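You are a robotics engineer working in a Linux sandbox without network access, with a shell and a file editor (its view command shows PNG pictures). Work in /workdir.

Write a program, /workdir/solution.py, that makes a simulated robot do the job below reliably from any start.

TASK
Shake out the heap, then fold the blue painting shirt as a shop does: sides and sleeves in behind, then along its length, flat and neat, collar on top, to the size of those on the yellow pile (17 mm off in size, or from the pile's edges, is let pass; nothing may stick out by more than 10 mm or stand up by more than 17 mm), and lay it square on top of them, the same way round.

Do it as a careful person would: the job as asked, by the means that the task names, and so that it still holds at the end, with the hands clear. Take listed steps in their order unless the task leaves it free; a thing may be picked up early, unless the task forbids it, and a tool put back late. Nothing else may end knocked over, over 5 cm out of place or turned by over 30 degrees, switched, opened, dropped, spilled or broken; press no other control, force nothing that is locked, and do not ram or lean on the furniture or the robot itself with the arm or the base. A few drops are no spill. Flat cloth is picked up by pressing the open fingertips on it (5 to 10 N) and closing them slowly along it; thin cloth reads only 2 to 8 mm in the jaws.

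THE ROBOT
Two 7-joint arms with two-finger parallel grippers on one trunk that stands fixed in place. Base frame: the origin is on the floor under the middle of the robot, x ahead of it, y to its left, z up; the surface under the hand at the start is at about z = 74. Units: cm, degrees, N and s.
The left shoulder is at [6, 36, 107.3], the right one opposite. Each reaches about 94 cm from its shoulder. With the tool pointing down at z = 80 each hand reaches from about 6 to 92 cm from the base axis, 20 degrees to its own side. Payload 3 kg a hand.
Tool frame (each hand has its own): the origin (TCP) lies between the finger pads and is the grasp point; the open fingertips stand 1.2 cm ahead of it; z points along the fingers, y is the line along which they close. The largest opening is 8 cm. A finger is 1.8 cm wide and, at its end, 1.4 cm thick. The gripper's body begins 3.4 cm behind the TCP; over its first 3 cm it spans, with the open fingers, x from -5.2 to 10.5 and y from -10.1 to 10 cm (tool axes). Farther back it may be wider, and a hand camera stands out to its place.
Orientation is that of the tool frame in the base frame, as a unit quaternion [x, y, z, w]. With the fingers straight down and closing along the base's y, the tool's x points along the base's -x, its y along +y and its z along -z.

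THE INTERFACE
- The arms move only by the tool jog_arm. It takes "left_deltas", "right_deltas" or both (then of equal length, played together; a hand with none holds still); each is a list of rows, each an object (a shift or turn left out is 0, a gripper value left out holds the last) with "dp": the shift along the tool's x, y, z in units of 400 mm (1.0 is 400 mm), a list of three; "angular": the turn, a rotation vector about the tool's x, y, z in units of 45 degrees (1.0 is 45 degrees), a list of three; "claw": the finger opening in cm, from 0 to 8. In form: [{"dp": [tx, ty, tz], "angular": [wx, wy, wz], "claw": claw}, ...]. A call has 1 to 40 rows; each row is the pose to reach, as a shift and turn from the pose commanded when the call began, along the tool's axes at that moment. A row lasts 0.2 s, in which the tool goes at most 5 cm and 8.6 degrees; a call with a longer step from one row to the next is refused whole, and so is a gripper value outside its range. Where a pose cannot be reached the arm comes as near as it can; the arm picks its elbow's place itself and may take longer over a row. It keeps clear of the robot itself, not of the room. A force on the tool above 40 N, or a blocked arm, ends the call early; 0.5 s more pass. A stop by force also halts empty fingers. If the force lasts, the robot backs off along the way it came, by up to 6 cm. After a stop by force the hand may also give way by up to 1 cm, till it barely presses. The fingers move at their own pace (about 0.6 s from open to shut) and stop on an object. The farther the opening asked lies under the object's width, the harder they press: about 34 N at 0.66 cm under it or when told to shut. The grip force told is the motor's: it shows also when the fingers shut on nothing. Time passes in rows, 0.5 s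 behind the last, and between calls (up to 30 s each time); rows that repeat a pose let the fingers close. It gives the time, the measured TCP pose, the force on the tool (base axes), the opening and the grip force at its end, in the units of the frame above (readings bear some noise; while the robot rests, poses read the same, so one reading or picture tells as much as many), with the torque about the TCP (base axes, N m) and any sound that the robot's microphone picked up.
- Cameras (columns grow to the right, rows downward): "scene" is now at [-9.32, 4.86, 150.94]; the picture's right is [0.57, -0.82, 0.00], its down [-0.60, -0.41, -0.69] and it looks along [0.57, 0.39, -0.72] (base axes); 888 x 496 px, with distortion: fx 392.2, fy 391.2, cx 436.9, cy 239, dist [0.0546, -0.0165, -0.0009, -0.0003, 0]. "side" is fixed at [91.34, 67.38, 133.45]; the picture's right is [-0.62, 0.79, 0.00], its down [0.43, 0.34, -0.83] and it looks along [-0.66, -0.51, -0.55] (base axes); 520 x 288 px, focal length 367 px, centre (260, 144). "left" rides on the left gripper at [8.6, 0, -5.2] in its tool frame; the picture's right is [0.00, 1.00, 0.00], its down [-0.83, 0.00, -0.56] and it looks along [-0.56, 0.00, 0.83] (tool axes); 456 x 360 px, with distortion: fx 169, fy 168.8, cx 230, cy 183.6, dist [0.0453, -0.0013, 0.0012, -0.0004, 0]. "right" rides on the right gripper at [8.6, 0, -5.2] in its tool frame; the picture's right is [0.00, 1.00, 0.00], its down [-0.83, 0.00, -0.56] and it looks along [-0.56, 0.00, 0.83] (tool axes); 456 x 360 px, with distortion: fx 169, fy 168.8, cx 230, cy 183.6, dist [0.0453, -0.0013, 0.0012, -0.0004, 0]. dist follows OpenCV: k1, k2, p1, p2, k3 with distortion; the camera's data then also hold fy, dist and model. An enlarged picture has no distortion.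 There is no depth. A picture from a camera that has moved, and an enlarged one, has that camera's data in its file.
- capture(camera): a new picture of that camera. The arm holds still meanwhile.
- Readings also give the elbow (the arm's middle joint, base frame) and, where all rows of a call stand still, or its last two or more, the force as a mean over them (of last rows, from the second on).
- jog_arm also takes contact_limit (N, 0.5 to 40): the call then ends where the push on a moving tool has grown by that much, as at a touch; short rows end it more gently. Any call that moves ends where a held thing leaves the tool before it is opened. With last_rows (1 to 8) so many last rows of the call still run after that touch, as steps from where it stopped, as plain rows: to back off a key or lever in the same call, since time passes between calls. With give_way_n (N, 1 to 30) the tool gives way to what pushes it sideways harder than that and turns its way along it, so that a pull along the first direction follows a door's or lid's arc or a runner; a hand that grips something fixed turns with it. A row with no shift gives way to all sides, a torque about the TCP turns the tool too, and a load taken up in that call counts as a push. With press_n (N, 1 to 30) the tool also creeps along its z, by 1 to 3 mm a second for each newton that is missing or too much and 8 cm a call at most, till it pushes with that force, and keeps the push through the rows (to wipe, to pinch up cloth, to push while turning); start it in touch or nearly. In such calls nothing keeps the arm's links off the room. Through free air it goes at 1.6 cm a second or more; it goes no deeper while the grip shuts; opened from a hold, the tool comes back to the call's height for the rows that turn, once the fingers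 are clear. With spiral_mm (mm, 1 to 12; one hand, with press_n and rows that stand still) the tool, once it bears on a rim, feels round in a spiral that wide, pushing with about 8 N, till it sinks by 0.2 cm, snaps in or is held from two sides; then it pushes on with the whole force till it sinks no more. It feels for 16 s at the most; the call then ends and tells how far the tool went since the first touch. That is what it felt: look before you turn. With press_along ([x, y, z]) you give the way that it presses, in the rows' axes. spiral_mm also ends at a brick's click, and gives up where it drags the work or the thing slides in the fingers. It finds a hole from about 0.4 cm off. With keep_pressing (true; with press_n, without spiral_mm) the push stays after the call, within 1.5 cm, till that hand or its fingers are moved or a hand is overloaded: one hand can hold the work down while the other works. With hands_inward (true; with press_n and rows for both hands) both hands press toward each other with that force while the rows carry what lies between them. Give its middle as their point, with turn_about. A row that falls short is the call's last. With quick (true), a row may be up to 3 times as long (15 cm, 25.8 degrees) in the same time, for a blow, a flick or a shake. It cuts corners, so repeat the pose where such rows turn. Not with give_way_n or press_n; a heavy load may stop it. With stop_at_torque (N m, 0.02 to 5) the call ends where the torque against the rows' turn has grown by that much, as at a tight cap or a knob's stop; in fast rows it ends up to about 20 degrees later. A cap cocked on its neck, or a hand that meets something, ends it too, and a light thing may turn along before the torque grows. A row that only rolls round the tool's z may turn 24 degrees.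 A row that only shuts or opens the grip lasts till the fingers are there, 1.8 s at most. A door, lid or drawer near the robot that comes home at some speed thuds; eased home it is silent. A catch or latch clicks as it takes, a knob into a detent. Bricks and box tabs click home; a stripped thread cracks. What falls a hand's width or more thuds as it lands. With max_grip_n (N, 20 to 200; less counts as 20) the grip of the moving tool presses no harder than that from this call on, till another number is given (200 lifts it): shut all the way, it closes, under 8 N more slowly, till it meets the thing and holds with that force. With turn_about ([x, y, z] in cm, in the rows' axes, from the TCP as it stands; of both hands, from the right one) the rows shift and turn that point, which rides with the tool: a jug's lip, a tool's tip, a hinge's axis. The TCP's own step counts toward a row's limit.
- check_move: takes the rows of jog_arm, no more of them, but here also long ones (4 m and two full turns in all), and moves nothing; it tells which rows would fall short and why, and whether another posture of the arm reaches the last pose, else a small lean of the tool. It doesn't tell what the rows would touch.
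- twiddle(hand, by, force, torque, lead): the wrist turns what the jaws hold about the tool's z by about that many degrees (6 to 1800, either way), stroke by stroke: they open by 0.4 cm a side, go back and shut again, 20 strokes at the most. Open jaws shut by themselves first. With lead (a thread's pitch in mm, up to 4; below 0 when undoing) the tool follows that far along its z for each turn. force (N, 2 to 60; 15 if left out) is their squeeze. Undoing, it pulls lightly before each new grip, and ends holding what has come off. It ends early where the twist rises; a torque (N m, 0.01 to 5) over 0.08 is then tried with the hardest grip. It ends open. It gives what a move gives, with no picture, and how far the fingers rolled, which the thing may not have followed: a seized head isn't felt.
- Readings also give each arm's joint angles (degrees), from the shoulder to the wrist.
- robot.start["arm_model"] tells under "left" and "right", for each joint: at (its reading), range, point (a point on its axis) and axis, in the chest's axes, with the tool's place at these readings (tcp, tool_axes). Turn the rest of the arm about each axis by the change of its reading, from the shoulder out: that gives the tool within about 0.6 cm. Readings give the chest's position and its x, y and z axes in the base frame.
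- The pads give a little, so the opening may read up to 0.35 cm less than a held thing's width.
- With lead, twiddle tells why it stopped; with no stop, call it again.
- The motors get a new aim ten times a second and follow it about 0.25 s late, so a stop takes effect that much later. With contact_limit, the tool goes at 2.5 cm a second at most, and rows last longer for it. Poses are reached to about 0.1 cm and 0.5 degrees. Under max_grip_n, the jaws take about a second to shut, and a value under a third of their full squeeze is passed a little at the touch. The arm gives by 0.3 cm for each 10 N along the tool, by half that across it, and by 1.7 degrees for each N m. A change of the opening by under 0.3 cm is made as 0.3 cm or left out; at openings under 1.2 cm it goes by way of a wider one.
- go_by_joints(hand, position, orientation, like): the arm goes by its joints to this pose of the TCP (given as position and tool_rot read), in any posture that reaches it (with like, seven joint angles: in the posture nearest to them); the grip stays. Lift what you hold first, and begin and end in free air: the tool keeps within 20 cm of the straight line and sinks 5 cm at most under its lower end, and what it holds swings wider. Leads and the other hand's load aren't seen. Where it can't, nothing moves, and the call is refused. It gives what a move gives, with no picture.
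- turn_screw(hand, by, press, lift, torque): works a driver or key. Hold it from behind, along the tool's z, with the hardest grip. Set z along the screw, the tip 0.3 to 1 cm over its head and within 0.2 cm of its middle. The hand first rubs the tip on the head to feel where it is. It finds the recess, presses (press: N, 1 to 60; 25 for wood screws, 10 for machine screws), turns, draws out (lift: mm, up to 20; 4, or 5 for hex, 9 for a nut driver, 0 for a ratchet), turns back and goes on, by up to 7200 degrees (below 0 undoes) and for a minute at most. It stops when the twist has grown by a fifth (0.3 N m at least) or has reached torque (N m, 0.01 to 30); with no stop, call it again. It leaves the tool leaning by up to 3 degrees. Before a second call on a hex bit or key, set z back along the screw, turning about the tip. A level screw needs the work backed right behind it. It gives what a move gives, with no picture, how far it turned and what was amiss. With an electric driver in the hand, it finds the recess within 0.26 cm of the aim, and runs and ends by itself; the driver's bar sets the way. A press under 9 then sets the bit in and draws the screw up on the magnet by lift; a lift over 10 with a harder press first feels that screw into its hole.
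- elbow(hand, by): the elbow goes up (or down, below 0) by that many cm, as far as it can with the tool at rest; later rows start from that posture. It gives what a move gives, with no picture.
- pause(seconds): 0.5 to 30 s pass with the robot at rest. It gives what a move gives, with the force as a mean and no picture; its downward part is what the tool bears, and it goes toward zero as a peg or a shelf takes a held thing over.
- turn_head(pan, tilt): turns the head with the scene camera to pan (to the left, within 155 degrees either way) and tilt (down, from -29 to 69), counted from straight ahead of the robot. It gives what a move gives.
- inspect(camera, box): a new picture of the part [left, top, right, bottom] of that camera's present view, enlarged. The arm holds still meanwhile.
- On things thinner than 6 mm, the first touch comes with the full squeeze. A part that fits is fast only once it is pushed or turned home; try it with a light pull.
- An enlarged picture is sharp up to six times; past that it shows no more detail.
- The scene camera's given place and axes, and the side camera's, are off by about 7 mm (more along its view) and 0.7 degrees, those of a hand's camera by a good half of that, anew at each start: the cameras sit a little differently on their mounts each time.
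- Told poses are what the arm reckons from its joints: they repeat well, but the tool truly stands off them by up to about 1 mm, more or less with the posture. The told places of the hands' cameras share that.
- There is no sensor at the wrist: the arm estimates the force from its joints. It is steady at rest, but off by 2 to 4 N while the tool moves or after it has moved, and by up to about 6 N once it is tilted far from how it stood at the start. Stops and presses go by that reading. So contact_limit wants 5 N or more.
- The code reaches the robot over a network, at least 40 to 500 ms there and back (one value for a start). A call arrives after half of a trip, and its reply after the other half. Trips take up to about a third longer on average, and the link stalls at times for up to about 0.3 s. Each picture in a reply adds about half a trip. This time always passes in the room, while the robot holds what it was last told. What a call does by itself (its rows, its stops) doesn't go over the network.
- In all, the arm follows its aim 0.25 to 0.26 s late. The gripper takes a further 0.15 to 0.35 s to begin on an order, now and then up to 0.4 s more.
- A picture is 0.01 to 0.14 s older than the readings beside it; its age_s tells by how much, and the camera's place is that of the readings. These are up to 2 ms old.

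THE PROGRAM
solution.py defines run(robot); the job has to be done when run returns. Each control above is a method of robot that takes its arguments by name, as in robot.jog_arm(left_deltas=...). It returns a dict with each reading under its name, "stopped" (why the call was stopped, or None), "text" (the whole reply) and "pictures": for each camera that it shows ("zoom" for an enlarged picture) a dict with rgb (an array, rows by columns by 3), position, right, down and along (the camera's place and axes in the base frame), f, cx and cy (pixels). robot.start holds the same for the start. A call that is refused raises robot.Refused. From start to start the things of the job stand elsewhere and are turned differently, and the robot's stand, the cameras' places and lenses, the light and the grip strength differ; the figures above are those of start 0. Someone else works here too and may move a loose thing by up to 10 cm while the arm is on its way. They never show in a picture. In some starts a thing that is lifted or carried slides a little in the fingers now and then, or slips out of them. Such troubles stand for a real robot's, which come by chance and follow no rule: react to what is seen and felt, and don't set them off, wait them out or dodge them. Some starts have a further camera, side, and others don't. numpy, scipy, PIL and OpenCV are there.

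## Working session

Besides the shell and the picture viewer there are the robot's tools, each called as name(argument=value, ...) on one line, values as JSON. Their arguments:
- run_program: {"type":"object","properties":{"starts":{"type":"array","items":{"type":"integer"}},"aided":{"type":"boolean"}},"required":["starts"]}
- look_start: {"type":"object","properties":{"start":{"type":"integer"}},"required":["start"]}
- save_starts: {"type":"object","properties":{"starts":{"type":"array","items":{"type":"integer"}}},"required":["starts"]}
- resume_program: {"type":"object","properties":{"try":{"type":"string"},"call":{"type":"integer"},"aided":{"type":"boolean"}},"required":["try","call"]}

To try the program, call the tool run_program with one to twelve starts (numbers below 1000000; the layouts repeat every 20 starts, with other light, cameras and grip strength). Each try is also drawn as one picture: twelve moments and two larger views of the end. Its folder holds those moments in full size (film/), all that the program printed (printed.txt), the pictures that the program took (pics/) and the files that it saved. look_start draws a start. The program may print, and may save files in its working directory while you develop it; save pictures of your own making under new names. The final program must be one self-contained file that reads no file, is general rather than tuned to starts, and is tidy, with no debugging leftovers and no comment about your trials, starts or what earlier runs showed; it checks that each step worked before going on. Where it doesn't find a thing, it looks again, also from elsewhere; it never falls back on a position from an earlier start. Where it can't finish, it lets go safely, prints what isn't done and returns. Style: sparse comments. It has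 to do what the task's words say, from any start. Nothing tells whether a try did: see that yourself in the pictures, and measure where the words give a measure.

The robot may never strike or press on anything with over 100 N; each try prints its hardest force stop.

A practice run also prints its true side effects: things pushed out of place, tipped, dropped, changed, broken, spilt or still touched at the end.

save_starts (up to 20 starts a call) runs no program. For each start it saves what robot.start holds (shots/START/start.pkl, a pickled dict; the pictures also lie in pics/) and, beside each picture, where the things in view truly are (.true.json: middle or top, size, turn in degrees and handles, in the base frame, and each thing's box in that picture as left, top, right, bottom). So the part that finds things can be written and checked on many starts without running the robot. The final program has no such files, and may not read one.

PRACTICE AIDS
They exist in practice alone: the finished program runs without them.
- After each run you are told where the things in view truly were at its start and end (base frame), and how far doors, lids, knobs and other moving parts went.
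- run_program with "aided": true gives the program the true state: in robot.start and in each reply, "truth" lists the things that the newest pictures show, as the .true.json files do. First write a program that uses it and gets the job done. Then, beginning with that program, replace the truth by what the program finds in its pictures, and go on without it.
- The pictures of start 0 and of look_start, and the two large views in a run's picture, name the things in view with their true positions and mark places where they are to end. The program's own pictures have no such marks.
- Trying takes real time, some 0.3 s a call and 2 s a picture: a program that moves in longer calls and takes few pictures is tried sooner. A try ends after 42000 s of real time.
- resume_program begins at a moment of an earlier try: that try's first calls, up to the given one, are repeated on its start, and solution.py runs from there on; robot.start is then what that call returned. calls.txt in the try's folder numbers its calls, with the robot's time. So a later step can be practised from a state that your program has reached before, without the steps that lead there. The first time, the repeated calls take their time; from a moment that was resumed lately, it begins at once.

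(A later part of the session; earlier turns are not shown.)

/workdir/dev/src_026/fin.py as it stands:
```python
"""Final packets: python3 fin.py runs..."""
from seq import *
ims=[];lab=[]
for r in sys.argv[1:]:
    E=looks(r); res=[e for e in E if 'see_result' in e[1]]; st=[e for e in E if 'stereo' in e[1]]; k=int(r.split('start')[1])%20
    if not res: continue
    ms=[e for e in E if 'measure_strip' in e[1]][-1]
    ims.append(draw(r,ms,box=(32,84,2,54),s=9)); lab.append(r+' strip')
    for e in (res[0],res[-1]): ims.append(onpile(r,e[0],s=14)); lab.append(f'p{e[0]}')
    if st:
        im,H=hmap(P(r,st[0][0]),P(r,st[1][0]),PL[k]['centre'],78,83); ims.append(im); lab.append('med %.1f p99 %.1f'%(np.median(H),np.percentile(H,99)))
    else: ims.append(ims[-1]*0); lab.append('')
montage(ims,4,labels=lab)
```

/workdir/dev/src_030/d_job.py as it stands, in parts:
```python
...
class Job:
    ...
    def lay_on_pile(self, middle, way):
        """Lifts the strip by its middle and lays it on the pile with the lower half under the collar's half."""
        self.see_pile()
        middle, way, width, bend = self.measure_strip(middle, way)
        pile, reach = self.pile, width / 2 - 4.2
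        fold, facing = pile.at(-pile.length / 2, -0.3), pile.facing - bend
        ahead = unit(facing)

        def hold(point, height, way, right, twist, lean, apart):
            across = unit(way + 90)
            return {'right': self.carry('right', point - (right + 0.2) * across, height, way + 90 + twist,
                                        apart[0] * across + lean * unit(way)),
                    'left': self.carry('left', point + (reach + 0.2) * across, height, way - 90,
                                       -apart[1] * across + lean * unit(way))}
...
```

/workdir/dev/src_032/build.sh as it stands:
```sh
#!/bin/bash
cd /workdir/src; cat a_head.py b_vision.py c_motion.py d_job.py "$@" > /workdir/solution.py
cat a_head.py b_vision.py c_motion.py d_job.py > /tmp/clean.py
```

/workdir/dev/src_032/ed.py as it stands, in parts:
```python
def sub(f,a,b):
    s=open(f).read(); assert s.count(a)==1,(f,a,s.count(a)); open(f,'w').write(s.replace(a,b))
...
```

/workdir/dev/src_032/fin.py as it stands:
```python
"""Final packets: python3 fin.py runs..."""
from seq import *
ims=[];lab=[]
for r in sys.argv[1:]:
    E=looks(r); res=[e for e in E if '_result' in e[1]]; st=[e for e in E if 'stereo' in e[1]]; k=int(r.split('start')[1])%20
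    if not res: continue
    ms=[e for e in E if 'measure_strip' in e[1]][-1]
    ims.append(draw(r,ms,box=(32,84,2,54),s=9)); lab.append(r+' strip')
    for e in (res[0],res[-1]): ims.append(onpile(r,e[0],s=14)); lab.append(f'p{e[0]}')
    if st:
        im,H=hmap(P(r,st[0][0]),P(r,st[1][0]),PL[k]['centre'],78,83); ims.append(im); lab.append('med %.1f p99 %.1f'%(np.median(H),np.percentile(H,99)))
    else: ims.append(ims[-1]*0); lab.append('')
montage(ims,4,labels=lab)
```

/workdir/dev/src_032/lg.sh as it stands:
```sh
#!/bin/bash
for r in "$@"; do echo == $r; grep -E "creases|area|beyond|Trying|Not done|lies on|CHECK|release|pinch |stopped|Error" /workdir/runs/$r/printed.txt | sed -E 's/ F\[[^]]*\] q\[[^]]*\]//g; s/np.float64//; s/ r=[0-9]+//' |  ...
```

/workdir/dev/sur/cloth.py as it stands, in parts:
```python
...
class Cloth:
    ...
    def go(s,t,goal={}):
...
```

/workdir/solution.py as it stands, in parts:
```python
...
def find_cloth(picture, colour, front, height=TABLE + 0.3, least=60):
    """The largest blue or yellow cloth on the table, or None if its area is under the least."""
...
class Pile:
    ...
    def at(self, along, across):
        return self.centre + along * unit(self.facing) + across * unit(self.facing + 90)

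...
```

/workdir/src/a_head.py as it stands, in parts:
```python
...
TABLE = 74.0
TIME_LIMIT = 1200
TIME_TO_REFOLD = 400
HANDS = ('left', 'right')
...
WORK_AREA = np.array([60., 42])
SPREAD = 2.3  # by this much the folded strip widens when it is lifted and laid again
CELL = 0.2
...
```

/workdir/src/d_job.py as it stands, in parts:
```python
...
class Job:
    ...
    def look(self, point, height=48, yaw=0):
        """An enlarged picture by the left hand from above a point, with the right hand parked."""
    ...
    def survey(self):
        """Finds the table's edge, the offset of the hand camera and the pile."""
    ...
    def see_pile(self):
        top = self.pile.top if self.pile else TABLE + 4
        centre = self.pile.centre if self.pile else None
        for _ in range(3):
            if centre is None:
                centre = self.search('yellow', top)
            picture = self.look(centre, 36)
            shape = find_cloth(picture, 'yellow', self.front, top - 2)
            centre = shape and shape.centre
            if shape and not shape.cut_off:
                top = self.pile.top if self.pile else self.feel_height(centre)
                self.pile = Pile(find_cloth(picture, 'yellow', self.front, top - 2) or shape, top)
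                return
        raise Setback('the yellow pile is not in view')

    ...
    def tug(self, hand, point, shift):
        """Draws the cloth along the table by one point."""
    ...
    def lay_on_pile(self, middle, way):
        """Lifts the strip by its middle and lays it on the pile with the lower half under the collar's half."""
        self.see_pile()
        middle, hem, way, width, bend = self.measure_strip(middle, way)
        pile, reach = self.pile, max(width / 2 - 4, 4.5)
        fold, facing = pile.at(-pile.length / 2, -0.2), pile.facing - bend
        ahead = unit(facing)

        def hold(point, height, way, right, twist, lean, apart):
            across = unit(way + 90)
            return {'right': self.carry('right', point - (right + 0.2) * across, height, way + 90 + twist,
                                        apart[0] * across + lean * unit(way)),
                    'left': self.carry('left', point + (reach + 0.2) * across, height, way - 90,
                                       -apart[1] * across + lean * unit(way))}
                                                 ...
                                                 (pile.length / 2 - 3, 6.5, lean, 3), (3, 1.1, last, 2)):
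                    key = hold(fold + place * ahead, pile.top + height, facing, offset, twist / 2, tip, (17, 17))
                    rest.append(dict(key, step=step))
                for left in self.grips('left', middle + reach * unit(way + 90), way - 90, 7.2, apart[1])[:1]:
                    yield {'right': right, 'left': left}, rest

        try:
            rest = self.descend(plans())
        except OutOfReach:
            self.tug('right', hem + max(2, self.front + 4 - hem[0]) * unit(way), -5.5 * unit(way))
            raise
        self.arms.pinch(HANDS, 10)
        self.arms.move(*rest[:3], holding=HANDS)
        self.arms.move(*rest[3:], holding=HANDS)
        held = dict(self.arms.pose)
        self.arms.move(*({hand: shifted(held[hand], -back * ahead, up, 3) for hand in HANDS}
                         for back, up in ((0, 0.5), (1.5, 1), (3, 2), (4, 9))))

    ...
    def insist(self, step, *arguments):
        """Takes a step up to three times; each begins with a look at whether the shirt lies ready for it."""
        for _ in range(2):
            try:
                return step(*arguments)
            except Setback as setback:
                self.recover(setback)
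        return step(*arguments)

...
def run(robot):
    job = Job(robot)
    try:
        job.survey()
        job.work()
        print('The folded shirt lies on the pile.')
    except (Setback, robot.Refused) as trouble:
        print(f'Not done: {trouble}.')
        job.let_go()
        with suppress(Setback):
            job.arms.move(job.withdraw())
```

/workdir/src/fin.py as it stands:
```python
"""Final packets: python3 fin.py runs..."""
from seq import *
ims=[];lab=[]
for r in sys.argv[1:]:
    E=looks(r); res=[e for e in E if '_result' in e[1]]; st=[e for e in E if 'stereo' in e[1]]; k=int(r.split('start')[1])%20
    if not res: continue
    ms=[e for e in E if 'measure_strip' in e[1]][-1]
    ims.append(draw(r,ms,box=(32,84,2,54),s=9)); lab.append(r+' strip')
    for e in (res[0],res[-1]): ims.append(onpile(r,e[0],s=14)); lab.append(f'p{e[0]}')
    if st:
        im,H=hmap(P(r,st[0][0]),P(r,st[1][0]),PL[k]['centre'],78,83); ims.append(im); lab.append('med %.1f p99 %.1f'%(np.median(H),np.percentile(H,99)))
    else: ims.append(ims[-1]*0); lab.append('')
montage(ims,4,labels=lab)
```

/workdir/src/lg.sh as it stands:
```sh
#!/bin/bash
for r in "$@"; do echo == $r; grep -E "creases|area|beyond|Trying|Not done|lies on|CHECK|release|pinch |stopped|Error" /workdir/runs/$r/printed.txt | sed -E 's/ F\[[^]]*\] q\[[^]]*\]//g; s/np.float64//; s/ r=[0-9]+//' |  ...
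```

run_program(starts=[63,65,73,78])

```text
start 63: the program ran to its end; ended at 312 s after 108 calls; force stops 0; side effects: none; picture: runs/035_start63/film.png
truly, at the start (base frame, cm): blue painting shirt middle [58.4, 40.3, 77.0], its own corners (two of the hem, then the upper outer ends) [[51.3, 39.5, 74.2], [56.8, 40.1, 74.1], [62.0, 30.1, 74.1], [52.4, 47.8, 74.1]], the middle of its top edge [67.0, 37.6, 74.4], 20% lying open; folded yellow painting shirt middle [64.2, 7.7, 77.1], turned -92.0 degrees; folded yellow painting shirt middle [65.2, 7.8, 75.0], turned -95.0 degrees; orange paint pan middle [54.0, -19.5, 74.7], turned -89.0 degrees; teal paint pan middle [60.5, -19.5, 74.7], turned -86.0 degrees; beige paint pan middle [54.0, -24.7, 74.7], turned -87.0 degrees; brown paint pan middle [67.0, -19.5, 74.7], turned -92.0 degrees
truly, at the end (base frame, cm): blue painting shirt middle [63.9, 7.8, 79.3], its own corners (two of the hem, then the upper outer ends) [[70.6, 14.5, 79.0], [70.2, 5.5, 78.4], [71.0, 9.0, 79.6], [70.1, 3.6, 79.6]], the middle of its top edge [75.9, 8.2, 77.8], 29% lying open; grey paint pan middle [60.5, -29.9, 74.7], turned -91.0 degrees; pink paint pan middle [60.5, -24.7, 74.7], turned -93.0 degrees; blue paint pan middle [54.0, -29.9, 74.7], turned -94.0 degrees; beige paint pan middle [54.0, -24.7, 74.7], turned -87.0 degrees; black paint pan middle [67.0, -29.9, 74.7], turned -88.0 degrees; yellow paint pan middle [67.0, -24.7, 74.7], turned -90.0 degrees; teal paint pan middle [60.5, -19.5, 74.7], turned -86.0 degrees; orange paint pan middle [54.0, -19.5, 74.7], turned -89.0 degrees; brown paint pan middle [67.0, -19.5, 74.7], turned -92.0 degrees; folded yellow painting shirt middle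 [64.2, 7.7, 77.1], turned -92.0 degrees; red paint pan middle [73.5, -29.9, 74.7], turned -94.0 degrees; green paint pan middle [73.5, -24.7, 74.7], turned -87.0 degrees; folded yellow painting shirt middle [65.2, 7.8, 75.0], turned -95.0 degrees; purple paint pan middle [73.5, -19.5, 74.7], turned -89.0 degrees; keeper bar middle [54.0, -47.5, 75.3], turned -90.0 degrees
F[-2,-1,12] q[-12,60,29] | r [50.6,25.5,75.8] w0.66 F[-1,-1,10] q[18,-11,30] 
#89 t=270.4 r=3613 lay_on_pile | l [74.8,13.2,104.4] w0.67 F[1,-2,-2] q[-8,23,28] | r [74.7,3.2,104.4] w0.62 F[-1,1,-1] q[16,-11,31] 
#90 t=276.1 r=3802 lay_on_pile | l [55.2,12.7,81.2] w0.67 F[-1,0,2] q[-56,138,26] | r [55.4,2.9,81.3] w0.62 F[0,1,0] q[-27,-9,-23] 
#91 t=277.8 r=3831 lay_on_pile | l [51.1,12.7,90.2] w2.98 F[-1,0,-2] q[-67,129,13] | r [51.3,2.6,90.2] w3.02 F[1,1,-1] q[-38,-5,-16] 
#92 t=282.8 r=3840 final_check/check_result/look | l [70.0,8.0,102.4] w7.95 F[1,0,-1] q[-57,47,107] | r [60.0,-28.0,100.0] w8.00 F[-1,0,0] q[13,-1,51] 
  #93 inspect left final_check/check_result/look
   beyond [[0.9, 0.9], [-0.3, 0.1]] step 1.1
#94 t=284.2 r=3843 final_check/check_result/look | l [69.9,8.1,102.3] w7.95 F[0,-2,0] q[-57,48,107] | r [60.0,-28.0,100.0] w8.00 F[-1,0,-1] q[13,-1,51] 
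  #95 inspect left final_check/check_result/look
#96 t=293.3 r=3988 pat/pat | l [69.9,2.4,80.5] w2.98 F[0,-1,4] q[-55,59,63] | r [60.0,-28.0,99.9] w8.00 F[1,-1,0] q[12,-1,51] 
#97 t=294.2 r=4015 pat/pat | l [69.8,2.5,84.1] w2.98 F[1,0,-1] q[-57,56,65] | r [60.0,-28.0,99.9] w8.00 F[0,-1,0] q[12,-1,51] 
#98 t=296.8 r=4023 pat/check_result/look | l [70.0,7.9,102.2] w7.95 F[0,-2,0] q[-57,48,107] | r [60.0,-28.0,100.0] w8.00 F[0,0,-1] q[12,-1,51] 
  #99 inspect left pat/check_result/look
   beyond [[1.1, 0.7], [-0.2, -0.3]] step 0.7
#100 t=304.2 r=4175 pat/pat | l [68.0,12.3,84.3] w2.99 F[0,0,-1] q[-59,57,60] | r [60.1,-28.0,100.0] w8.00 F[0,1,0] q[12,-1,52] 
#101 t=306.2 r=4184 final_check/check_result/look | l [70.0,8.1,102.3] w7.95 F[1,0,0] q[-57,48,107] | r [60.0,-27.9,100.0] w8.00 F[0,1,0] q[12,-1,51] 
  #102 inspect left final_check/check_result/look
   beyond [[0.7, 0.7], [-0.2, -0.3]] step 0.5
#103 t=307.8 r=4191 final_check/check_result/look | l [69.9,8.0,102.3] w7.95 F[2,-1,-1] q[-57,48,107] | r [60.0,-28.1,100.0] w8.00 F[0,2,1] q[12,-2,51] 
  #104 inspect left final_check/check_result/look
   beyond: accepted
The folded shirt lies on the pile.
front 34.39999999999996 err [-0.0717565  -0.00615578] pile [63.94067915  7.86391698] -1.0921326 22.508501217571595 18.63001599358343 78.17
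#105 t=310.2 r=4198 stereo | l [71.4,3.0,102.8] w7.95 F[0,-1,-1] q[-47,46,110] | r [60.0,-28.0,100.0] w8.00 F[-1,0,1] q[12,-2,51] 
  #106 inspect left stereo
#107 t=311.9 r=4204 stereo | l [71.8,13.9,102.9] w7.95 F[0,-1,1] q[-56,42,100] | r [60.0,-28.0,100.0] w8.00 F[0,1,-1] q[12,-1,52] 
  #108 inspect left stereo

start 65: the program ran to its end; ended at 335 s after 111 calls; force stops 0; side effects: none; picture: runs/035_start65/film.png
truly, at the start (base frame, cm): blue painting shirt middle [56.6, 37.7, 77.0], its own corners (two of the hem, then the upper outer ends) [[63.7, 38.5, 74.2], [58.2, 37.9, 74.1], [53.0, 47.9, 74.1], [62.6, 30.2, 74.1]], the middle of its top edge [48.0, 40.4, 74.4], 20% lying open; folded yellow painting shirt middle [63.9, 7.5, 77.1], turned -87.0 degrees; folded yellow painting shirt middle [65.0, 8.1, 75.0], turned -89.0 degrees; teal paint pan middle [60.5, -19.5, 74.7], turned -86.0 degrees; orange paint pan middle [54.0, -19.5, 74.7], turned -89.0 degrees; brown paint pan middle [67.0, -19.5, 74.7], turned -92.0 degrees; purple paint pan middle [73.5, -19.5, 74.7], turned -89.0 degrees; pink paint pan middle [60.5, -24.7, 74.7], turned -93.0 degrees; beige paint pan middle [54.0, -24.7, 74.7], turned -87.0 degrees; yellow paint pan middle [67.0, -24.7, 74.7], turned -90.0 degrees; green paint pan middle [73.5, -24.7, 74.7], turned -87.0 degrees; grey paint pan middle [60.5, -29.9, 74.7], turned -91.0 degrees; blue paint pan middle [54.0, -29.9, 74.7], turned -94.0 degrees; black paint pan middle [67.0, -29.9, 74.7], turned -88.0 degrees
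truly, at the end (base frame, cm): blue painting shirt middle [63.3, 7.4, 79.3], its own corners (two of the hem, then the upper outer ends) [[72.9, 16.0, 79.2], [70.4, 4.5, 78.5], [68.5, 9.1, 78.9], [66.6, 2.1, 80.4]], the middle of its top edge [74.6, 8.1, 78.4], 27% lying open; grey paint pan middle [60.5, -29.9, 74.7], turned -91.0 degrees; pink paint pan middle [60.5, -24.7, 74.7], turned -93.0 degrees; blue paint pan middle [54.0, -29.9, 74.7], turned -94.0 degrees; beige paint pan middle [54.0, -24.7, 74.7], turned -87.0 degrees; black paint pan middle [67.0, -29.9, 74.7], turned -88.0 degrees; yellow paint pan middle [67.0, -24.7, 74.7], turned -90.0 degrees; teal paint pan middle [60.5, -19.5, 74.7], turned -86.0 degrees; orange paint pan middle [54.0, -19.5, 74.7], turned -89.0 degrees; folded yellow painting shirt middle [63.9, 7.5, 77.1], turned -87.0 degrees; brown paint pan middle [67.0, -19.5, 74.7], turned -92.0 degrees; red paint pan middle [73.5, -29.9, 74.7], turned -94.0 degrees; green paint pan middle [73.5, -24.7, 74.7], turned -87.0 degrees; folded yellow painting shirt middle [65.0, 8.1, 75.0], turned -89.0 degrees; purple paint pan middle [73.5, -19.5, 74.7], turned -89.0 degrees; keeper bar middle [54.0, -47.5, 75.3], turned -90.0 degrees
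t=287.3 r=3459 lay_on_pile/pinch | l [51.8,34.3,76.0] w0.70 F[0,1,10] q[-8,61,32] | r [51.8,25.5,75.7] w0.70 F[1,2,10] q[19,-18,44] 
#92 t=291.4 r=3639 lay_on_pile | l [74.2,13.7,104.5] w0.66 F[0,-2,-1] q[-2,14,25] | r [75.3,3.7,104.1] w0.68 F[1,2,-1] q[24,-13,33] 
#93 t=295.1 r=3739 lay_on_pile | l [54.7,12.1,80.9] w0.67 F[1,-2,0] q[21,21,-18] | r [55.6,2.2,81.0] w0.68 F[0,3,1] q[3,-22,-8] 
#94 t=296.9 r=3781 lay_on_pile | l [50.7,11.8,89.8] w2.98 F[0,0,-1] q[24,30,-8] | r [51.6,1.8,89.9] w2.98 F[2,1,0] q[10,-21,-1] 
#95 t=301.4 r=3789 final_check/check_result/look | l [69.7,7.7,102.4] w8.00 F[0,2,0] q[-1,8,97] | r [60.1,-27.9,100.0] w8.00 F[1,2,1] q[32,-3,51] 
  #96 inspect left final_check/check_result/look
   beyond [[0.0, -0.4], [-0.4, -0.4]] step 0.4
#97 t=303.3 r=3795 final_check/check_result/look | l [69.8,7.8,102.3] w8.00 F[1,1,0] q[-1,8,97] | r [60.0,-28.1,99.9] w8.00 F[2,2,1] q[32,-4,51] 
  #98 inspect left final_check/check_result/look
#99 t=313.1 r=3948 pat/pat | l [70.0,2.7,80.5] w2.98 F[2,2,4] q[-1,1,48] | r [60.0,-28.1,99.9] w8.00 F[1,2,1] q[32,-4,52] 
#100 t=314.4 r=3985 pat/pat | l [70.0,2.8,83.8] w2.98 F[1,1,0] q[-1,1,50] | r [60.0,-28.1,99.9] w8.00 F[1,2,0] q[32,-4,52] 
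#101 t=317.2 r=3991 pat/check_result/look | l [69.7,7.8,102.2] w8.00 F[0,1,0] q[1,6,97] | r [60.0,-28.0,100.0] w8.00 F[1,2,0] q[32,-3,52] 
  #102 inspect left pat/check_result/look
   beyond [[0.4, 0.2], [-0.5, -0.6]] step 0.5
#103 t=325.2 r=4137 pat/pat | l [67.5,12.3,84.1] w2.98 F[1,1,-1] q[-3,3,42] | r [60.0,-28.1,100.0] w8.00 F[2,1,0] q[32,-3,52] 
#104 t=327.4 r=4148 final_check/check_result/look | l [69.8,8.0,102.4] w8.00 F[1,1,0] q[0,7,97] | r [60.0,-28.0,100.0] w8.00 F[1,0,2] q[32,-4,52] 
  #105 inspect left final_check/check_result/look
   beyond [[0.4, 0.1], [-0.4, -0.7]] step 0.5
#106 t=329.3 r=4154 final_check/check_result/look | l [69.8,7.9,102.3] w8.00 F[1,1,1] q[0,7,97] | r [60.0,-28.0,100.0] w8.00 F[1,0,2] q[32,-3,52] 
  #107 inspect left final_check/check_result/look
   beyond: accepted
The folded shirt lies on the pile.
front 34.79999999999996 err [0.38348826 0.44082592] pile [63.78251379  7.70450775] 3.027481 22.685476951006486 18.761715846776486 78.06
#108 t=332.0 r=4162 stereo | l [71.3,2.8,102.6] w8.00 F[1,2,-1] q[2,5,105] | r [59.9,-28.0,100.0] w8.00 F[0,0,2] q[32,-4,51] 
  #109 inspect left stereo
#110 t=334.4 r=4168 stereo | l [71.7,13.8,102.8] w8.00 F[2,1,-1] q[0,4,90] | r [60.0,-27.9,100.0] w8.00 F[0,0,2] q[32,-3,52] 
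  #111 inspect left stereo

start 73: the program ran to its end; ended at 464 s after 147 calls; force stops 0; side effects: none; picture: runs/035_start73/film.png
truly, at the start (base frame, cm): blue painting shirt middle [56.6, 37.7, 77.0], its own corners (two of the hem, then the upper outer ends) [[63.7, 38.5, 74.2], [58.2, 37.9, 74.1], [53.0, 47.9, 74.1], [62.6, 30.2, 74.1]], the middle of its top edge [48.0, 40.4, 74.4], 20% lying open; folded yellow painting shirt middle [66.2, 7.0, 77.1], turned -117.0 degrees; folded yellow painting shirt middle [67.1, 7.4, 75.0], turned -120.0 degrees; teal paint pan middle [60.5, -19.5, 74.7], turned -86.0 degrees; orange paint pan middle [54.0, -19.5, 74.7], turned -89.0 degrees; brown paint pan middle [67.0, -19.5, 74.7], turned -92.0 degrees; purple paint pan middle [73.5, -19.5, 74.7], turned -89.0 degrees; pink paint pan middle [60.5, -24.7, 74.7], turned -93.0 degrees; beige paint pan middle [54.0, -24.7, 74.7], turned -87.0 degrees; yellow paint pan middle [67.0, -24.7, 74.7], turned -90.0 degrees
truly, at the end (base frame, cm): blue painting shirt middle [65.5, 8.0, 79.3], its own corners (two of the hem, then the upper outer ends) [[75.6, 8.5, 78.8], [71.3, 3.4, 78.3], [72.8, 9.3, 79.2], [69.3, 1.8, 80.1]], the middle of its top edge [75.8, 3.5, 78.3], 28% lying open; grey paint pan middle [60.5, -29.9, 74.7], turned -91.0 degrees; pink paint pan middle [60.5, -24.7, 74.7], turned -93.0 degrees; blue paint pan middle [54.0, -29.9, 74.7], turned -94.0 degrees; beige paint pan middle [54.0, -24.7, 74.7], turned -87.0 degrees; black paint pan middle [67.0, -29.9, 74.7], turned -88.0 degrees; yellow paint pan middle [67.0, -24.7, 74.7], turned -90.0 degrees; teal paint pan middle [60.5, -19.5, 74.7], turned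 -86.0 degrees; orange paint pan middle [54.0, -19.5, 74.7], turned -89.0 degrees; folded yellow painting shirt middle [66.2, 7.0, 77.1], turned -117.0 degrees; brown paint pan middle [67.0, -19.5, 74.7], turned -92.0 degrees; red paint pan middle [73.5, -29.9, 74.7], turned -94.0 degrees; green paint pan middle [73.5, -24.7, 74.7], turned -87.0 degrees; folded yellow painting shirt middle [67.1, 7.4, 75.0], turned -120.0 degrees; purple paint pan middle [73.5, -19.5, 74.7], turned -89.0 degrees; keeper bar middle [54.0, -47.5, 75.3], turned -90.0 degrees
] w0.67 F[1,0,1] q[3,27,43] | r [73.7,-1.5,104.4] w0.75 F[-1,0,-3] q[12,-28,33] 
#128 t=421.2 r=5902 lay_on_pile | l [60.3,15.7,81.2] w0.67 F[1,2,2] q[24,110,9] | r [56.0,6.6,81.1] w0.75 F[-1,2,-2] q[-21,-75,14] 
#129 t=423.1 r=6035 lay_on_pile | l [56.6,17.5,90.1] w2.96 F[1,1,1] q[24,95,14] | r [52.4,8.4,90.1] w2.96 F[-2,2,-2] q[-16,-66,23] 
#130 t=428.6 r=6053 final_check/check_result/look | l [69.5,8.9,102.0] w8.00 F[2,0,1] q[2,6,90] | r [59.7,-26.9,99.4] w8.00 F[-1,-1,-1] q[-13,1,48] 
#131 t=429.8 r=6057 final_check/check_result/look | l [70.2,8.4,102.3] w8.00 F[2,0,2] q[2,6,98] | r [60.0,-27.9,100.0] w8.00 F[0,1,-1] q[-14,1,51] 
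  #132 inspect left final_check/check_result/look
   beyond [[-0.3, 0.2], [-0.0, -0.5]] step 0.3
#133 t=431.5 r=6064 final_check/check_result/look | l [70.2,8.5,102.3] w8.00 F[1,0,1] q[1,6,97] | r [60.0,-28.0,100.0] w8.00 F[0,0,1] q[-14,1,51] 
  #134 inspect left final_check/check_result/look
#135 t=441.6 r=6367 pat/pat | l [69.0,0.0,84.2] w2.96 F[1,-1,0] q[5,-5,51] | r [60.0,-28.0,100.0] w8.00 F[1,1,-2] q[-14,1,51] 
#136 t=443.7 r=6396 pat/pat | l [69.0,0.1,84.1] w2.96 F[1,-1,0] q[5,-5,51] | r [60.0,-28.0,100.0] w8.00 F[0,0,-2] q[-14,1,51] 
#137 t=446.3 r=6402 pat/check_result/look | l [70.2,8.5,102.3] w7.97 F[2,-2,1] q[3,5,97] | r [60.0,-28.0,100.0] w8.00 F[-1,-1,-2] q[-14,1,51] 
  #138 inspect left pat/check_result/look
   beyond [[-0.2, 0.5], [-0.0, -0.6]] step 0.4
#139 t=454.6 r=6534 pat/pat | l [71.5,9.6,84.2] w2.96 F[1,-1,0] q[3,-3,48] | r [60.0,-28.0,100.0] w8.00 F[-1,0,-1] q[-14,2,52] 
#140 t=457.2 r=6539 final_check/check_result/look | l [70.1,8.5,102.2] w7.95 F[4,0,1] q[2,5,97] | r [60.0,-28.0,100.0] w8.00 F[-2,-1,-2] q[-14,1,52] 
  #141 inspect left final_check/check_result/look
   beyond [[-0.2, 0.6], [-0.0, -0.7]] step 0.3
#142 t=458.9 r=6543 final_check/check_result/look | l [70.2,8.5,102.2] w7.95 F[1,0,0] q[2,5,98] | r [60.1,-28.0,100.0] w8.00 F[-1,-1,-2] q[-14,2,52] 
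  #143 inspect left final_check/check_result/look
   beyond: accepted
The folded shirt lies on the pile.
front 34.99999999999996 err [ 0.25791766 -0.02294211] pile [66.03620045  7.48602838] -26.5354 22.564141582836363 18.546662103559985 78.05
#144 t=461.4 r=6549 stereo | l [72.0,5.0,102.5] w7.95 F[1,0,2] q[3,4,108] | r [60.0,-28.0,100.0] w8.00 F[-2,0,-2] q[-14,1,51] 
  #145 inspect left stereo
#146 t=463.4 r=6554 stereo | l [74.0,13.5,102.8] w7.95 F[2,-1,1] q[5,1,96] | r [60.0,-28.0,100.0] w8.00 F[-2,-1,-2] q[-14,1,52] 
  #147 inspect left stereo

start 78: the program ran to its end; ended at 319 s after 110 calls; force stops 0; side effects: none; picture: runs/035_start78/film.png
truly, at the start (base frame, cm): blue painting shirt middle [56.6, 37.8, 77.0], its own corners (two of the hem, then the upper outer ends) [[63.7, 38.6, 74.2], [58.2, 37.9, 74.1], [53.0, 47.9, 74.1], [62.6, 30.2, 74.1]], the middle of its top edge [48.0, 40.4, 74.4], 20% lying open; folded yellow painting shirt middle [61.0, 8.0, 77.1], turned -101.0 degrees; folded yellow painting shirt middle [62.0, 7.8, 75.0], turned -103.0 degrees; orange paint pan middle [54.0, -19.5, 74.7], turned -89.0 degrees; teal paint pan middle [60.5, -19.5, 74.7], turned -86.0 degrees; brown paint pan middle [67.0, -19.5, 74.7], turned -92.0 degrees; beige paint pan middle [54.0, -24.7, 74.7], turned -87.0 degrees; pink paint pan middle [60.5, -24.7, 74.7], turned -93.0 degrees; purple paint pan middle [73.5, -19.5, 74.7], turned -89.0 degrees; yellow paint pan middle [67.0, -24.7, 74.7], turned -90.0 degrees
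truly, at the end (base frame, cm): blue painting shirt middle [59.7, 8.8, 79.4], its own corners (two of the hem, then the upper outer ends) [[66.5, 11.8, 78.7], [66.1, 6.5, 78.6], [64.1, 12.7, 79.1], [66.6, 3.6, 79.5]], the middle of its top edge [71.1, 6.3, 78.3], 28% lying open; grey paint pan middle [60.5, -29.9, 74.7], turned -91.0 degrees; pink paint pan middle [60.5, -24.7, 74.7], turned -93.0 degrees; blue paint pan middle [54.0, -29.9, 74.7], turned -94.0 degrees; beige paint pan middle [54.0, -24.7, 74.7], turned -87.0 degrees; black paint pan middle [67.0, -29.9, 74.7], turned -88.0 degrees; yellow paint pan middle [67.0, -24.7, 74.7], turned -90.0 degrees; teal paint pan middle [60.5, -19.5, 74.7], turned -86.0 degrees; orange paint pan middle [54.0, -19.5, 74.7], turned -89.0 degrees; brown paint pan middle [67.0, -19.5, 74.7], turned -92.0 degrees; folded yellow painting shirt middle [61.0, 8.0, 77.1], turned -101.0 degrees; red paint pan middle [73.5, -29.9, 74.7], turned -94.0 degrees; green paint pan middle [73.5, -24.7, 74.7], turned -87.0 degrees; folded yellow painting shirt middle [62.0, 7.8, 75.0], turned -103.0 degrees; purple paint pan middle [73.5, -19.5, 74.7], turned -89.0 degrees; keeper bar middle [54.0, -47.5, 75.3], turned -90.0 degrees
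q[-12,66,32] | r [51.1,24.2,75.7] w0.74 F[-2,0,10] q[18,-16,41] 
#91 t=277.0 r=3724 lay_on_pile | l [72.6,10.6,104.3] w0.65 F[-1,0,-3] q[-5,29,30] | r [70.8,1.3,104.4] w0.72 F[0,1,0] q[13,-18,28] 
#92 t=280.6 r=3827 lay_on_pile | l [52.7,14.7,81.2] w0.62 F[0,-2,-3] q[-21,142,18] | r [51.1,5.0,81.2] w0.72 F[1,3,-1] q[-52,-33,-18] 
#93 t=283.0 r=3862 lay_on_pile | l [48.8,15.4,90.2] w3.02 F[1,0,-4] q[-35,134,8] | r [47.1,5.5,90.2] w3.00 F[1,1,-1] q[-62,-36,-8] 
#94 t=288.3 r=3871 final_check/check_result/look | l [67.2,8.2,102.3] w7.99 F[-3,-2,-1] q[-26,21,94] | r [60.0,-28.0,100.0] w7.97 F[-1,0,0] q[-32,4,52] 
  #95 inspect left final_check/check_result/look
   beyond [[-0.2, 0.0], [0.5, -0.4]] step 0.3
#96 t=289.9 r=3876 final_check/check_result/look | l [67.3,8.3,102.3] w7.99 F[-2,-2,-1] q[-26,22,94] | r [60.0,-28.0,100.0] w7.97 F[-2,1,2] q[-32,4,52] 
  #97 inspect left final_check/check_result/look
#98 t=299.0 r=4043 pat/pat | l [65.8,1.9,80.4] w3.00 F[-1,-2,3] q[-22,24,45] | r [60.0,-27.9,100.0] w7.97 F[-3,1,1] q[-32,4,52] 
#99 t=299.9 r=4061 pat/pat | l [65.7,2.0,83.9] w3.00 F[-2,-2,-2] q[-25,24,48] | r [60.0,-28.0,100.0] w7.97 F[-3,2,2] q[-32,4,52] 
#100 t=302.7 r=4072 pat/check_result/look | l [67.3,8.2,102.3] w7.99 F[-3,-3,1] q[-27,22,94] | r [60.0,-27.9,100.0] w7.97 F[0,1,-1] q[-32,4,51] 
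  #101 inspect left pat/check_result/look
   beyond [[-0.0, 0.1], [0.3, -0.6]] step 0.2
#102 t=311.0 r=4226 pat/pat | l [65.4,11.8,84.3] w3.02 F[0,-1,-2] q[-27,24,43] | r [60.0,-28.0,100.0] w7.97 F[0,-2,1] q[-32,4,51] 
#103 t=313.1 r=4231 final_check/check_result/look | l [67.2,8.4,102.4] w7.99 F[-2,-2,-1] q[-29,23,94] | r [60.0,-28.0,100.0] w7.97 F[-1,0,0] q[-32,4,51] 
  #104 inspect left final_check/check_result/look
   beyond [[-0.0, 0.3], [0.2, -0.7]] step 0.3
#105 t=314.7 r=4236 final_check/check_result/look | l [67.3,8.2,102.1] w7.99 F[-2,-3,-1] q[-29,23,94] | r [60.0,-28.0,100.0] w7.97 F[0,0,0] q[-32,4,51] 
  #106 inspect left final_check/check_result/look
   beyond: accepted
The folded shirt lies on the pile.
front 34.39999999999996 err [-0.16352048  0.41012624] pile [60.79816548  8.27079828] -10.304077 23.107796043328662 19.10825696411965 78.09
#107 t=316.8 r=4242 stereo | l [68.7,2.3,102.9] w7.99 F[-1,-2,-1] q[-26,24,95] | r [60.1,-28.1,100.0] w7.97 F[-2,1,0] q[-32,4,52] 
  #108 inspect left stereo
#109 t=318.5 r=4247 stereo | l [68.7,14.3,102.8] w7.99 F[-2,-3,0] q[-32,22,88] | r [60.0,-28.0,100.0] w7.97 F[-2,0,0] q[-32,4,51] 
  #110 inspect left stereo
```

```bash
cd /workdir/src; R="035_start63 035_start65 035_start73 035_start78"; ./keep.sh $R; ./lg.sh $R | grep -vE "pinch|CHECK" | cut -c1-130; python3 t25.py $R; python3 fin.py $R
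```

```text
== 035_start63
#12 t=24.9 survey/see_pile/feel_height | l [63.8,7.8,79.4] w3.06 | r [60.0,-28.0,100.0] w8.00 stopped in row 22 (left hand): the f
   area 288 spots 6 collar None loose ((16.1), False, [7.25, 7.0], [66.0, 43.0], 30)
#21 t=55.4 trail/release | l [41.4,23.6,85.4] w3.97 | r [60.0,-28.0,100.0] w8.00 
   area 566 spots 11 collar None loose ((11.2), False, [8.5, 6.5], [54.0, 37.0], -31)
#31 t=90.7 spread/release | l [40.0,69.4,85.1] w3.98 | r [40.0,22.8,85.3] w4.02 
   area 998 spots 10 collar 2.0 loose ((2.0), True, [8.5, 8.5], [63.0, 31.0], -41)
#40 t=126.2 lay_by_shoulders/release | l [59.2,46.4,82.1] w3.98 | r [59.4,25.8,82.6] w4.02 
   area 869 spots 15 collar 2.7 loose ((2.7), True, [7.5, 8.5], [64.0, 34.0], 1)
   creases 12
#49 t=157.2 lay_by_shoulders/release | l [70.6,47.1,82.1] w3.95 | r [67.6,24.0,86.0] w3.98 
   area 1263 spots 14 collar 0.7 loose ((0.7), True, [6.5, 8.5], [75.0, 34.0], -6)
   creases 27
#56 t=179.6 tug/release | l [77.9,34.1,81.4] w3.98 | r [59.9,-28.0,100.0] w7.98 
   area 1300 spots 13 collar 2.5 loose ((2.5), True, [8.5, 8.5], [81.0, 35.0], -2)
   area 1298 spots 12 collar 2.8 loose ((2.8), True, [8.5, 8.5], [81.0, 35.0], -2)
#65 t=201.0 fold_first_side/fold_behind/release | l [76.6,20.2,83.9] w3.47 | r [37.9,20.4,83.9] w3.49 
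#72 t=220.4 fold_second_side/fold_behind/release | l [77.0,38.6,83.8] w3.50 | r [37.9,38.2,83.8] w3.49 
#81 t=244.9 lay_on_pile/tug/release | l [64.7,28.8,114.3] w8.00 | r [33.2,29.6,81.3] w3.97 
Trying again, as this is a forced drag.
   beyond [[0.9, 0.9], [-0.3, 0.1]] step 1.1
   beyond [[1.1, 0.7], [-0.2, -0.3]] step 0.7
   beyond [[0.7, 0.7], [-0.2, -0.3]] step 0.5
   beyond: accepted
The folded shirt lies on the pile.
== 035_start65
#12 t=29.6 survey/see_pile/feel_height | l [63.6,7.6,79.3] w2.94 | r [60.0,-28.0,100.0] w8.00 stopped in row 22 (left hand): the f
   area 298 spots 5 collar None loose ((14.2), False, [4.25, 7.5], [48.0, 38.0], -172)
#23 t=64.0 trail/release | l [41.9,23.6,85.4] w3.96 | r [60.0,-28.0,100.0] w8.00 
   area 652 spots 9 collar None loose ((11.1), False, [3.5, 8.5], [50.0, 66.0], -238)
#33 t=101.0 spread/release | l [40.3,69.6,85.3] w4.03 | r [40.1,22.8,85.4] w4.01 
   area 979 spots 12 collar 2.6 loose ((2.6), True, [8.5, 8.5], [62.0, 32.0], -40)
#42 t=137.6 lay_by_shoulders/release | l [59.6,46.6,82.1] w3.96 | r [59.0,25.9,82.4] w3.96 
   area 863 spots 12 collar 2.3 loose ((2.3), True, [6.25, 8.5], [64.0, 33.0], -2)
#51 t=167.6 lay_by_shoulders/release | l [70.4,46.9,82.2] w3.95 | r [69.0,24.2,87.0] w4.01 
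   area 1174 spots 14 collar 2.5 loose ((2.5), True, [6.5, 8.5], [76.0, 33.0], -2)
   creases 24
#58 t=189.8 tug/release | l [78.7,33.2,81.3] w4.00 | r [59.9,-28.0,99.9] w8.00 
   area 1206 spots 13 collar 5.1 loose ((5.1), True, [8.25, 8.5], [82.0, 34.0], 0)
   area 1207 spots 13 collar 4.9 loose ((4.9), True, [8.25, 8.5], [82.0, 34.0], 0)
#67 t=214.7 fold_first_side/fold_behind/release | l [77.0,20.0,83.8] w3.50 | r [38.2,20.2,83.9] w3.50 
#74 t=235.2 fold_second_side/fold_behind/release | l [76.4,38.7,83.7] w3.50 | r [37.5,38.1,83.8] w3.55 
#83 t=261.8 lay_on_pile/tug/release | l [64.8,28.7,114.2] w8.00 | r [33.8,28.5,81.4] w3.98 
Trying again, as this is a forced drag.
   beyond [[0.0, -0.4], [-0.4, -0.4]] step 0.4
   beyond [[0.4, 0.2], [-0.5, -0.6]] step 0.5
   beyond [[0.4, 0.1], [-0.4, -0.7]] step 0.5
   beyond: accepted
The folded shirt lies on the pile.
== 035_start73
#12 t=27.3 survey/see_pile/feel_height | l [66.1,7.5,79.2] w2.96 | r [60.0,-28.0,99.9] w8.00 stopped in row 22 (left hand): the fo
   area 290 spots 4 collar None loose ((16.3), False, [4.75, 7.75], [48.0, 38.0], -172)
#23 t=67.8 trail/release | l [42.5,22.9,85.3] w4.03 | r [60.0,-28.0,100.0] w8.00 
   area 651 spots 12 collar None loose None
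#33 t=105.0 spread/release | l [40.4,69.3,85.2] w4.00 | r [40.5,22.7,85.2] w3.97 
   area 957 spots 13 collar 2.6 loose ((2.6), True, [8.5, 8.5], [61.0, 31.0], -42)
#42 t=140.3 lay_by_shoulders/release | l [59.5,48.2,82.1] w4.03 | r [59.3,27.2,82.7] w4.00 
   area 870 spots 14 collar 1.6 loose ((1.6), True, [8.5, 8.5], [64.0, 35.0], -3)
   creases 27
#51 t=171.9 lay_by_shoulders/release | l [68.6,47.5,82.1] w4.00 | r [66.9,23.3,84.8] w4.00 
   area 1174 spots 13 collar 1.0 loose ((1.0), True, [8.5, 8.5], [74.0, 36.0], 1)
   creases 33
#57 t=193.1 spread | l [36.7,52.6,78.3] w0.00 | r [57.7,21.5,77.9] w0.41 stopped in row 3 (left hand): the held thing left the too
Trying again, as a move was stopped: stopped in row 3 (left hand): the held thing left the tool; the commanded pose is now the mea
#58 t=196.0 recover/let_go/release | l [36.8,52.5,86.3] w4.00 | r [57.8,21.4,86.0] w4.00 
   area 1183 spots 15 collar 0.7 loose ((0.7), True, [8.5, 8.5], [74.0, 35.0], -1)
#65 t=221.4 spread/pull_taut | l [67.9,59.1,117.7] w0.26 | r [60.4,19.1,117.7] w0.41 stopped in row 11 (left hand): the force on t
#68 t=231.6 spread/release | l [40.6,60.4,85.2] w4.03 | r [40.4,22.6,85.0] w4.00 
   area 893 spots 9 collar 7.2 loose ((7.2), True, [8.5, 8.5], [60.0, 26.0], -36)
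#77 t=266.6 lay_by_shoulders/release | l [59.3,46.3,82.2] w3.97 | r [59.5,28.0,83.2] w4.03 
   area 867 spots 13 collar 2.0 loose ((2.0), True, [8.5, 7.75], [64.0, 35.0], 0)
   creases 11
#86 t=297.4 lay_by_shoulders/release | l [69.7,45.8,82.1] w4.00 | r [67.2,23.6,85.4] w4.03 
   area 1196 spots 13 collar 0.9 loose ((0.9), True, [8.5, 5.75], [74.0, 35.0], 1)
   creases 12
#93 t=319.2 tug/release | l [78.8,35.1,81.4] w4.00 | r [60.0,-28.0,100.1] w8.00 
   area 1267 spots 14 collar 3.1 loose ((3.1), True, [8.5, 7.0], [82.0, 35.0], -2)
   area 1268 spots 13 collar 3.3 loose ((3.3), True, [8.5, 6.75], [82.0, 35.0], -1)
#102 t=342.3 fold_first_side/fold_behind/release | l [76.4,20.0,83.9] w3.48 | r [38.4,20.3,83.9] w3.54 
#109 t=363.1 fold_second_side/fold_behind/release | l [76.3,38.1,83.9] w3.51 | r [37.9,37.7,83.6] w3.51 
#118 t=388.3 lay_on_pile/tug/release | l [64.1,28.2,114.2] w8.00 | r [33.5,29.4,81.3] w4.00 
Trying again, as this is a forced drag.
   beyond [[-0.3, 0.2], [-0.0, -0.5]] step 0.3
   beyond [[-0.2, 0.5], [-0.0, -0.6]] step 0.4
   beyond [[-0.2, 0.6], [-0.0, -0.7]] step 0.3
   beyond: accepted
The folded shirt lies on the pile.
== 035_start78
#12 t=25.8 survey/see_pile/feel_height | l [60.7,8.3,79.3] w3.00 | r [60.0,-28.0,100.1] w7.99 stopped in row 22 (left hand): the f
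   area 306 spots 5 collar None loose ((15.3), False, [4.25, 7.5], [47.0, 38.0], -172)
#23 t=63.6 trail/release | l [41.6,25.7,85.6] w3.96 | r [60.1,-28.0,100.0] w7.99 
   area 604 spots 5 collar 4.6 loose ((4.6), False, [4.0, 8.5], [51.0, 65.0], -231)
#33 t=100.5 spread/release | l [40.0,69.2,85.2] w4.03 | r [39.8,22.9,85.3] w4.03 
   area 975 spots 12 collar 2.8 loose ((2.8), True, [8.5, 8.5], [60.0, 33.0], -41)
#42 t=133.6 lay_by_shoulders/release | l [58.6,47.4,82.2] w4.03 | r [58.8,26.1,82.4] w4.01 
   area 909 spots 13 collar 1.4 loose ((1.4), True, [8.5, 8.5], [63.0, 34.0], -3)
   creases 11
#51 t=166.2 lay_by_shoulders/release | l [70.4,46.8,82.2] w3.98 | r [67.7,22.7,84.8] w4.01 
   area 1251 spots 12 collar 1.3 loose ((1.3), True, [8.5, 8.5], [74.0, 35.0], -3)
   creases 18
#58 t=187.8 tug/release | l [78.9,34.7,81.3] w3.98 | r [60.2,-27.9,99.9] w7.99 
   area 1350 spots 11 collar 5.2 loose ((5.2), True, [8.5, 8.5], [82.0, 35.0], 0)
   area 1350 spots 11 collar 4.9 loose ((4.9), True, [8.5, 8.5], [82.0, 35.0], 0)
#67 t=210.8 fold_first_side/fold_behind/release | l [77.8,19.5,83.6] w3.46 | r [37.9,19.6,83.9] w3.50 
#74 t=231.5 fold_second_side/fold_behind/release | l [77.4,38.2,83.7] w3.55 | r [37.6,37.8,83.9] w3.55 
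#83 t=250.1 lay_on_pile/tug/release | l [64.4,28.1,114.3] w7.94 | r [33.2,27.8,81.5] w3.98 
Trying again, as this is a forced drag.
   beyond [[-0.2, 0.0], [0.5, -0.4]] step 0.3
   beyond [[-0.0, 0.1], [0.3, -0.6]] step 0.2
   beyond [[-0.0, 0.3], [0.2, -0.7]] step 0.3
   beyond: accepted
The folded shirt lies on the pile.
start63 top 78.2 pile 18.6 x 22.5 aim 16.3 | strip 17.0 16.6 16.3 16.1 15.8 ptp 17.0 | packet 18.7 18.7 16.7 ptp 19.4 L 23.4 scaled 19.7 23.8 mid 0.4 0.6 []
start65 top 78.1 pile 18.8 x 22.6 aim 16.5 | strip 16.8 16.6 16.6 17.0 17.2 ptp 17.2 | packet 18.4 17.5 16.9 ptp 18.5 L 22.9 scaled 18.7 23.2 mid 0.4 0.4 []
start73 top 78.0 pile 18.5 x 22.6 aim 16.2 | strip 16.6 16.4 16.7 17.0 16.8 ptp 17.1 | packet 18.3 17.7 16.4 ptp 18.7 L 22.6 scaled 19.0 23.0 mid -0.2 0.6 []
start78 top 78.1 pile 19.2 x 23.1 aim 16.9 | strip 17.6 17.2 17.0 17.0 17.0 ptp 17.6 | packet 18.9 18.5 17.3 ptp 19.0 L 23.4 scaled 18.8 23.3 mid -0.2 0.5 []
```

View /workdir/dev/v.jpg

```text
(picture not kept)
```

```bash
cd /workdir/src; python3 - <<'E'
from ed import *
sub('a_head.py','SPREAD = 2.3  #','SPREAD = 2.25  #')
sub('a_head.py','TIME_LIMIT = 1200\nTIME_TO_REFOLD = 400','TIME_LIMIT = 1800\nTIME_TO_REFOLD = 450')
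sub('d_job.py','pile.at(-pile.length / 2, -0.2)','pile.at(-pile.length / 2, -0.3)')
sub('d_job.py',"""        top = self.pile.top if self.pile else TABLE + 4
        centre = self.pile.centre if self.pile else None
        for _ in range(3):""","""        centre, top, least = None, TABLE + 4, 60
        if self.pile:
            centre, top, least = self.pile.centre, self.pile.top, 0.6 * self.pile.length * self.pile.width
        for _ in range(3):""")
sub('d_job.py',"shape = find_cloth(picture, 'yellow', self.front, top - 2)\n","shape = find_cloth(picture, 'yellow', self.front, top - 2, least)\n")
sub('d_job.py',"        job.survey()\n","        job.insist(job.survey)\n")
sub('d_job.py','"""Takes a step up to three times; each begins with a look at whether the shirt lies ready for it."""','"""Takes a step up to three times; every step begins with a fresh look."""')
sub('d_job.py',"""        except OutOfReach:
            self.tug(""","""        except OutOfReach:
            # Drawn nearer, the strip is in reach at the next go.
            self.tug(""")
E
./build.sh; mkdir -p ../dev/src_036; cp *.py *.sh ../dev/src_036/; awk 'length>120' /workdir/solution.py; python3 -m pyflakes /workdir/solution.py 2>&1 | head; wc /workdir/solution.py; grep -n "#" /workdir/solution.py; sed -n 1,40p mock3.py; cat z.py
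```

```text
python3.13: No module named pyflakes
 1100  6822 55899 /workdir/solution.py
28:SPREAD = 2.25  # by this much the folded strip widens when it is lifted and laid again
65:# ---------------------------------------------------------------- seeing
132:    # Printed spots on the rim belong to the cloth.
311:# ---------------------------------------------------------------- moving
471:        # A thick ridge or a row that falls short can end the call before the jaws are shut.
500:# ---------------------------------------------------------------- the job
511:    # ---- room around the hands
548:            # The right hand gets under the left forearm before that comes down.
568:    # ---- looking
650:    # ---- shaking out
657:        # Close to the shoulder an upright hand would be in line with the forearm.
696:        # The long drag unrolls edges that have curled under.
757:    # ---- laying out by the shoulders
828:            # At first the right shoulder lies in pleats, and is clear only next to the collar.
861:    # ---- folding
910:            # The hand that lets go of the shoulder needs more room than the cloth.
1002:            # Drawn nearer, the strip is in reach at the next go.
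1033:    # ---- the whole
"""Closed-loop mock with my rough cloth model: python3 mock3.py flags seeds...  (v verbose, f stop when flat, p pictures)"""
import sys,os; os.environ['OPENBLAS_NUM_THREADS']='1'; sys.path.insert(0,'/workdir/dev/sur')
from cloth import Cloth
from mock2 import *
from vis import montage
import io,contextlib,traceback
cv2.setNumThreads(1)
class Done(BaseException): pass
def where():
    f,n=sys._getframe(1),[]
    while f:
        if f.f_code.co_filename.endswith('solution.py'): n.append(f.f_code.co_name)
        f=f.f_back
    return n
class Phys(Mock):
    def __init__(s,seed,verbose=False,miss=.05):
        Mock.__init__(s,seed%20,verbose=verbose); s.rng=r=np.random.default_rng(seed); s.miss=miss; s.c=c=Cloth(bend=r.choice([4000,8000])); s.ims=[]; s.acts=[]
        t=PILES[s.k]; f=t['yaw']+90; c.pile=(np.array(t['centre'][:2]),np.array([U(f),U(f+90)])); I=np.eye(3); a=r.uniform(0,360)
        c.put(np.c_[(c.V+(0,21))@np.array([U(a),U(a+90)])+(58,42),np.full(c.n,125)]); i=r.integers(c.n); c.grab('x',[i],[[0,0,0]],(c.x[i].copy(),I))
        c.go(1.5,{'x':(np.array([58,42,128.]),I)}); c.go(1)
        for z in range(120,78,-6): c.go(.25,{'x':(np.r_[(58,42)+5*U(z*15),z],I)})
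        c.drop('x'); c.go(1)
        s.sp=[]
        for p in SPOTS:
            t=np.argmin(np.linalg.norm(c.V[c.T].mean(1)-(p[0],-p[1]),axis=1)); s.sp.append(t)
    def where(s): return where()
    def pose(s,h): x,R,_,_=s.arm[h].fk(s.arm[h].q); return x,R
    def ground(s,p):
        c,ax=s.c.pile; return 78.2 if (np.abs(ax@(p[:2]-c))<(11.4,9.4)).all() else 74
    def jog_arm(s,left_deltas=None,right_deltas=None,quick=False,press_n=None,contact_limit=None,**kw):
        rows={h:r for h,r in (('left',left_deltas),('right',right_deltas)) if r}; c=s.c; wh=where(); tag='/'.join(w for w in wh[::-1] if w not in('run','work','jog','move','stage'))
        n=len(next(iter(rows.values()))); assert 1<=n<=40 and all(len(r)==n for r in rows.values()),n
        o={h:s.pose(h) for h in rows}; last={h:(np.zeros(3),Rot.identity()) for h in rows}; worst={}; gap=99; stopped=None; f0=dict(c.force); top=0
        if press_n:
            for h in rows:
                x,R=o[h]; low=x[2]-np.abs(R[2])@(.9,s.w[h]/2+1.4,1.2); o[h]=(x+R[:,2]*(low-s.ground(x)-.15)/-R[2,2],R)
        for i in range(n):
            dt=.2
            for h,r in rows.items():
                a=s.arm[h]; dp=np.array(r[i].get('dp',[0,0,0]))*40; dr=Rot.from_rotvec(np.array(r[i].get('angular',[0,0,0]))*np.pi/4); m=3 if quick else 1
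"""Zoomed orthos of the looks of runs, with snaps: python3 z.py run[:p,p] ..."""
from seq import *
ims=[];lab=[]
for a in sys.argv[1:]:
    r,*ps=a.split(':')
    for e in looks(r):
        if ps and str(e[0]) not in ps[0].split(','): continue
        if 'snap' in e[1]: ims.append(cv2.resize(P(r,e[0])['rgb'][0:420,230:650],(600,600)))
        elif 'inspect' in e[1]: ims.append(draw(r,e,(28,88,8,68),10))
        else: continue
        lab.append(f'{r} p{e[0]} {e[4]} {e[3]}')
montage(ims,3,labels=lab)
```

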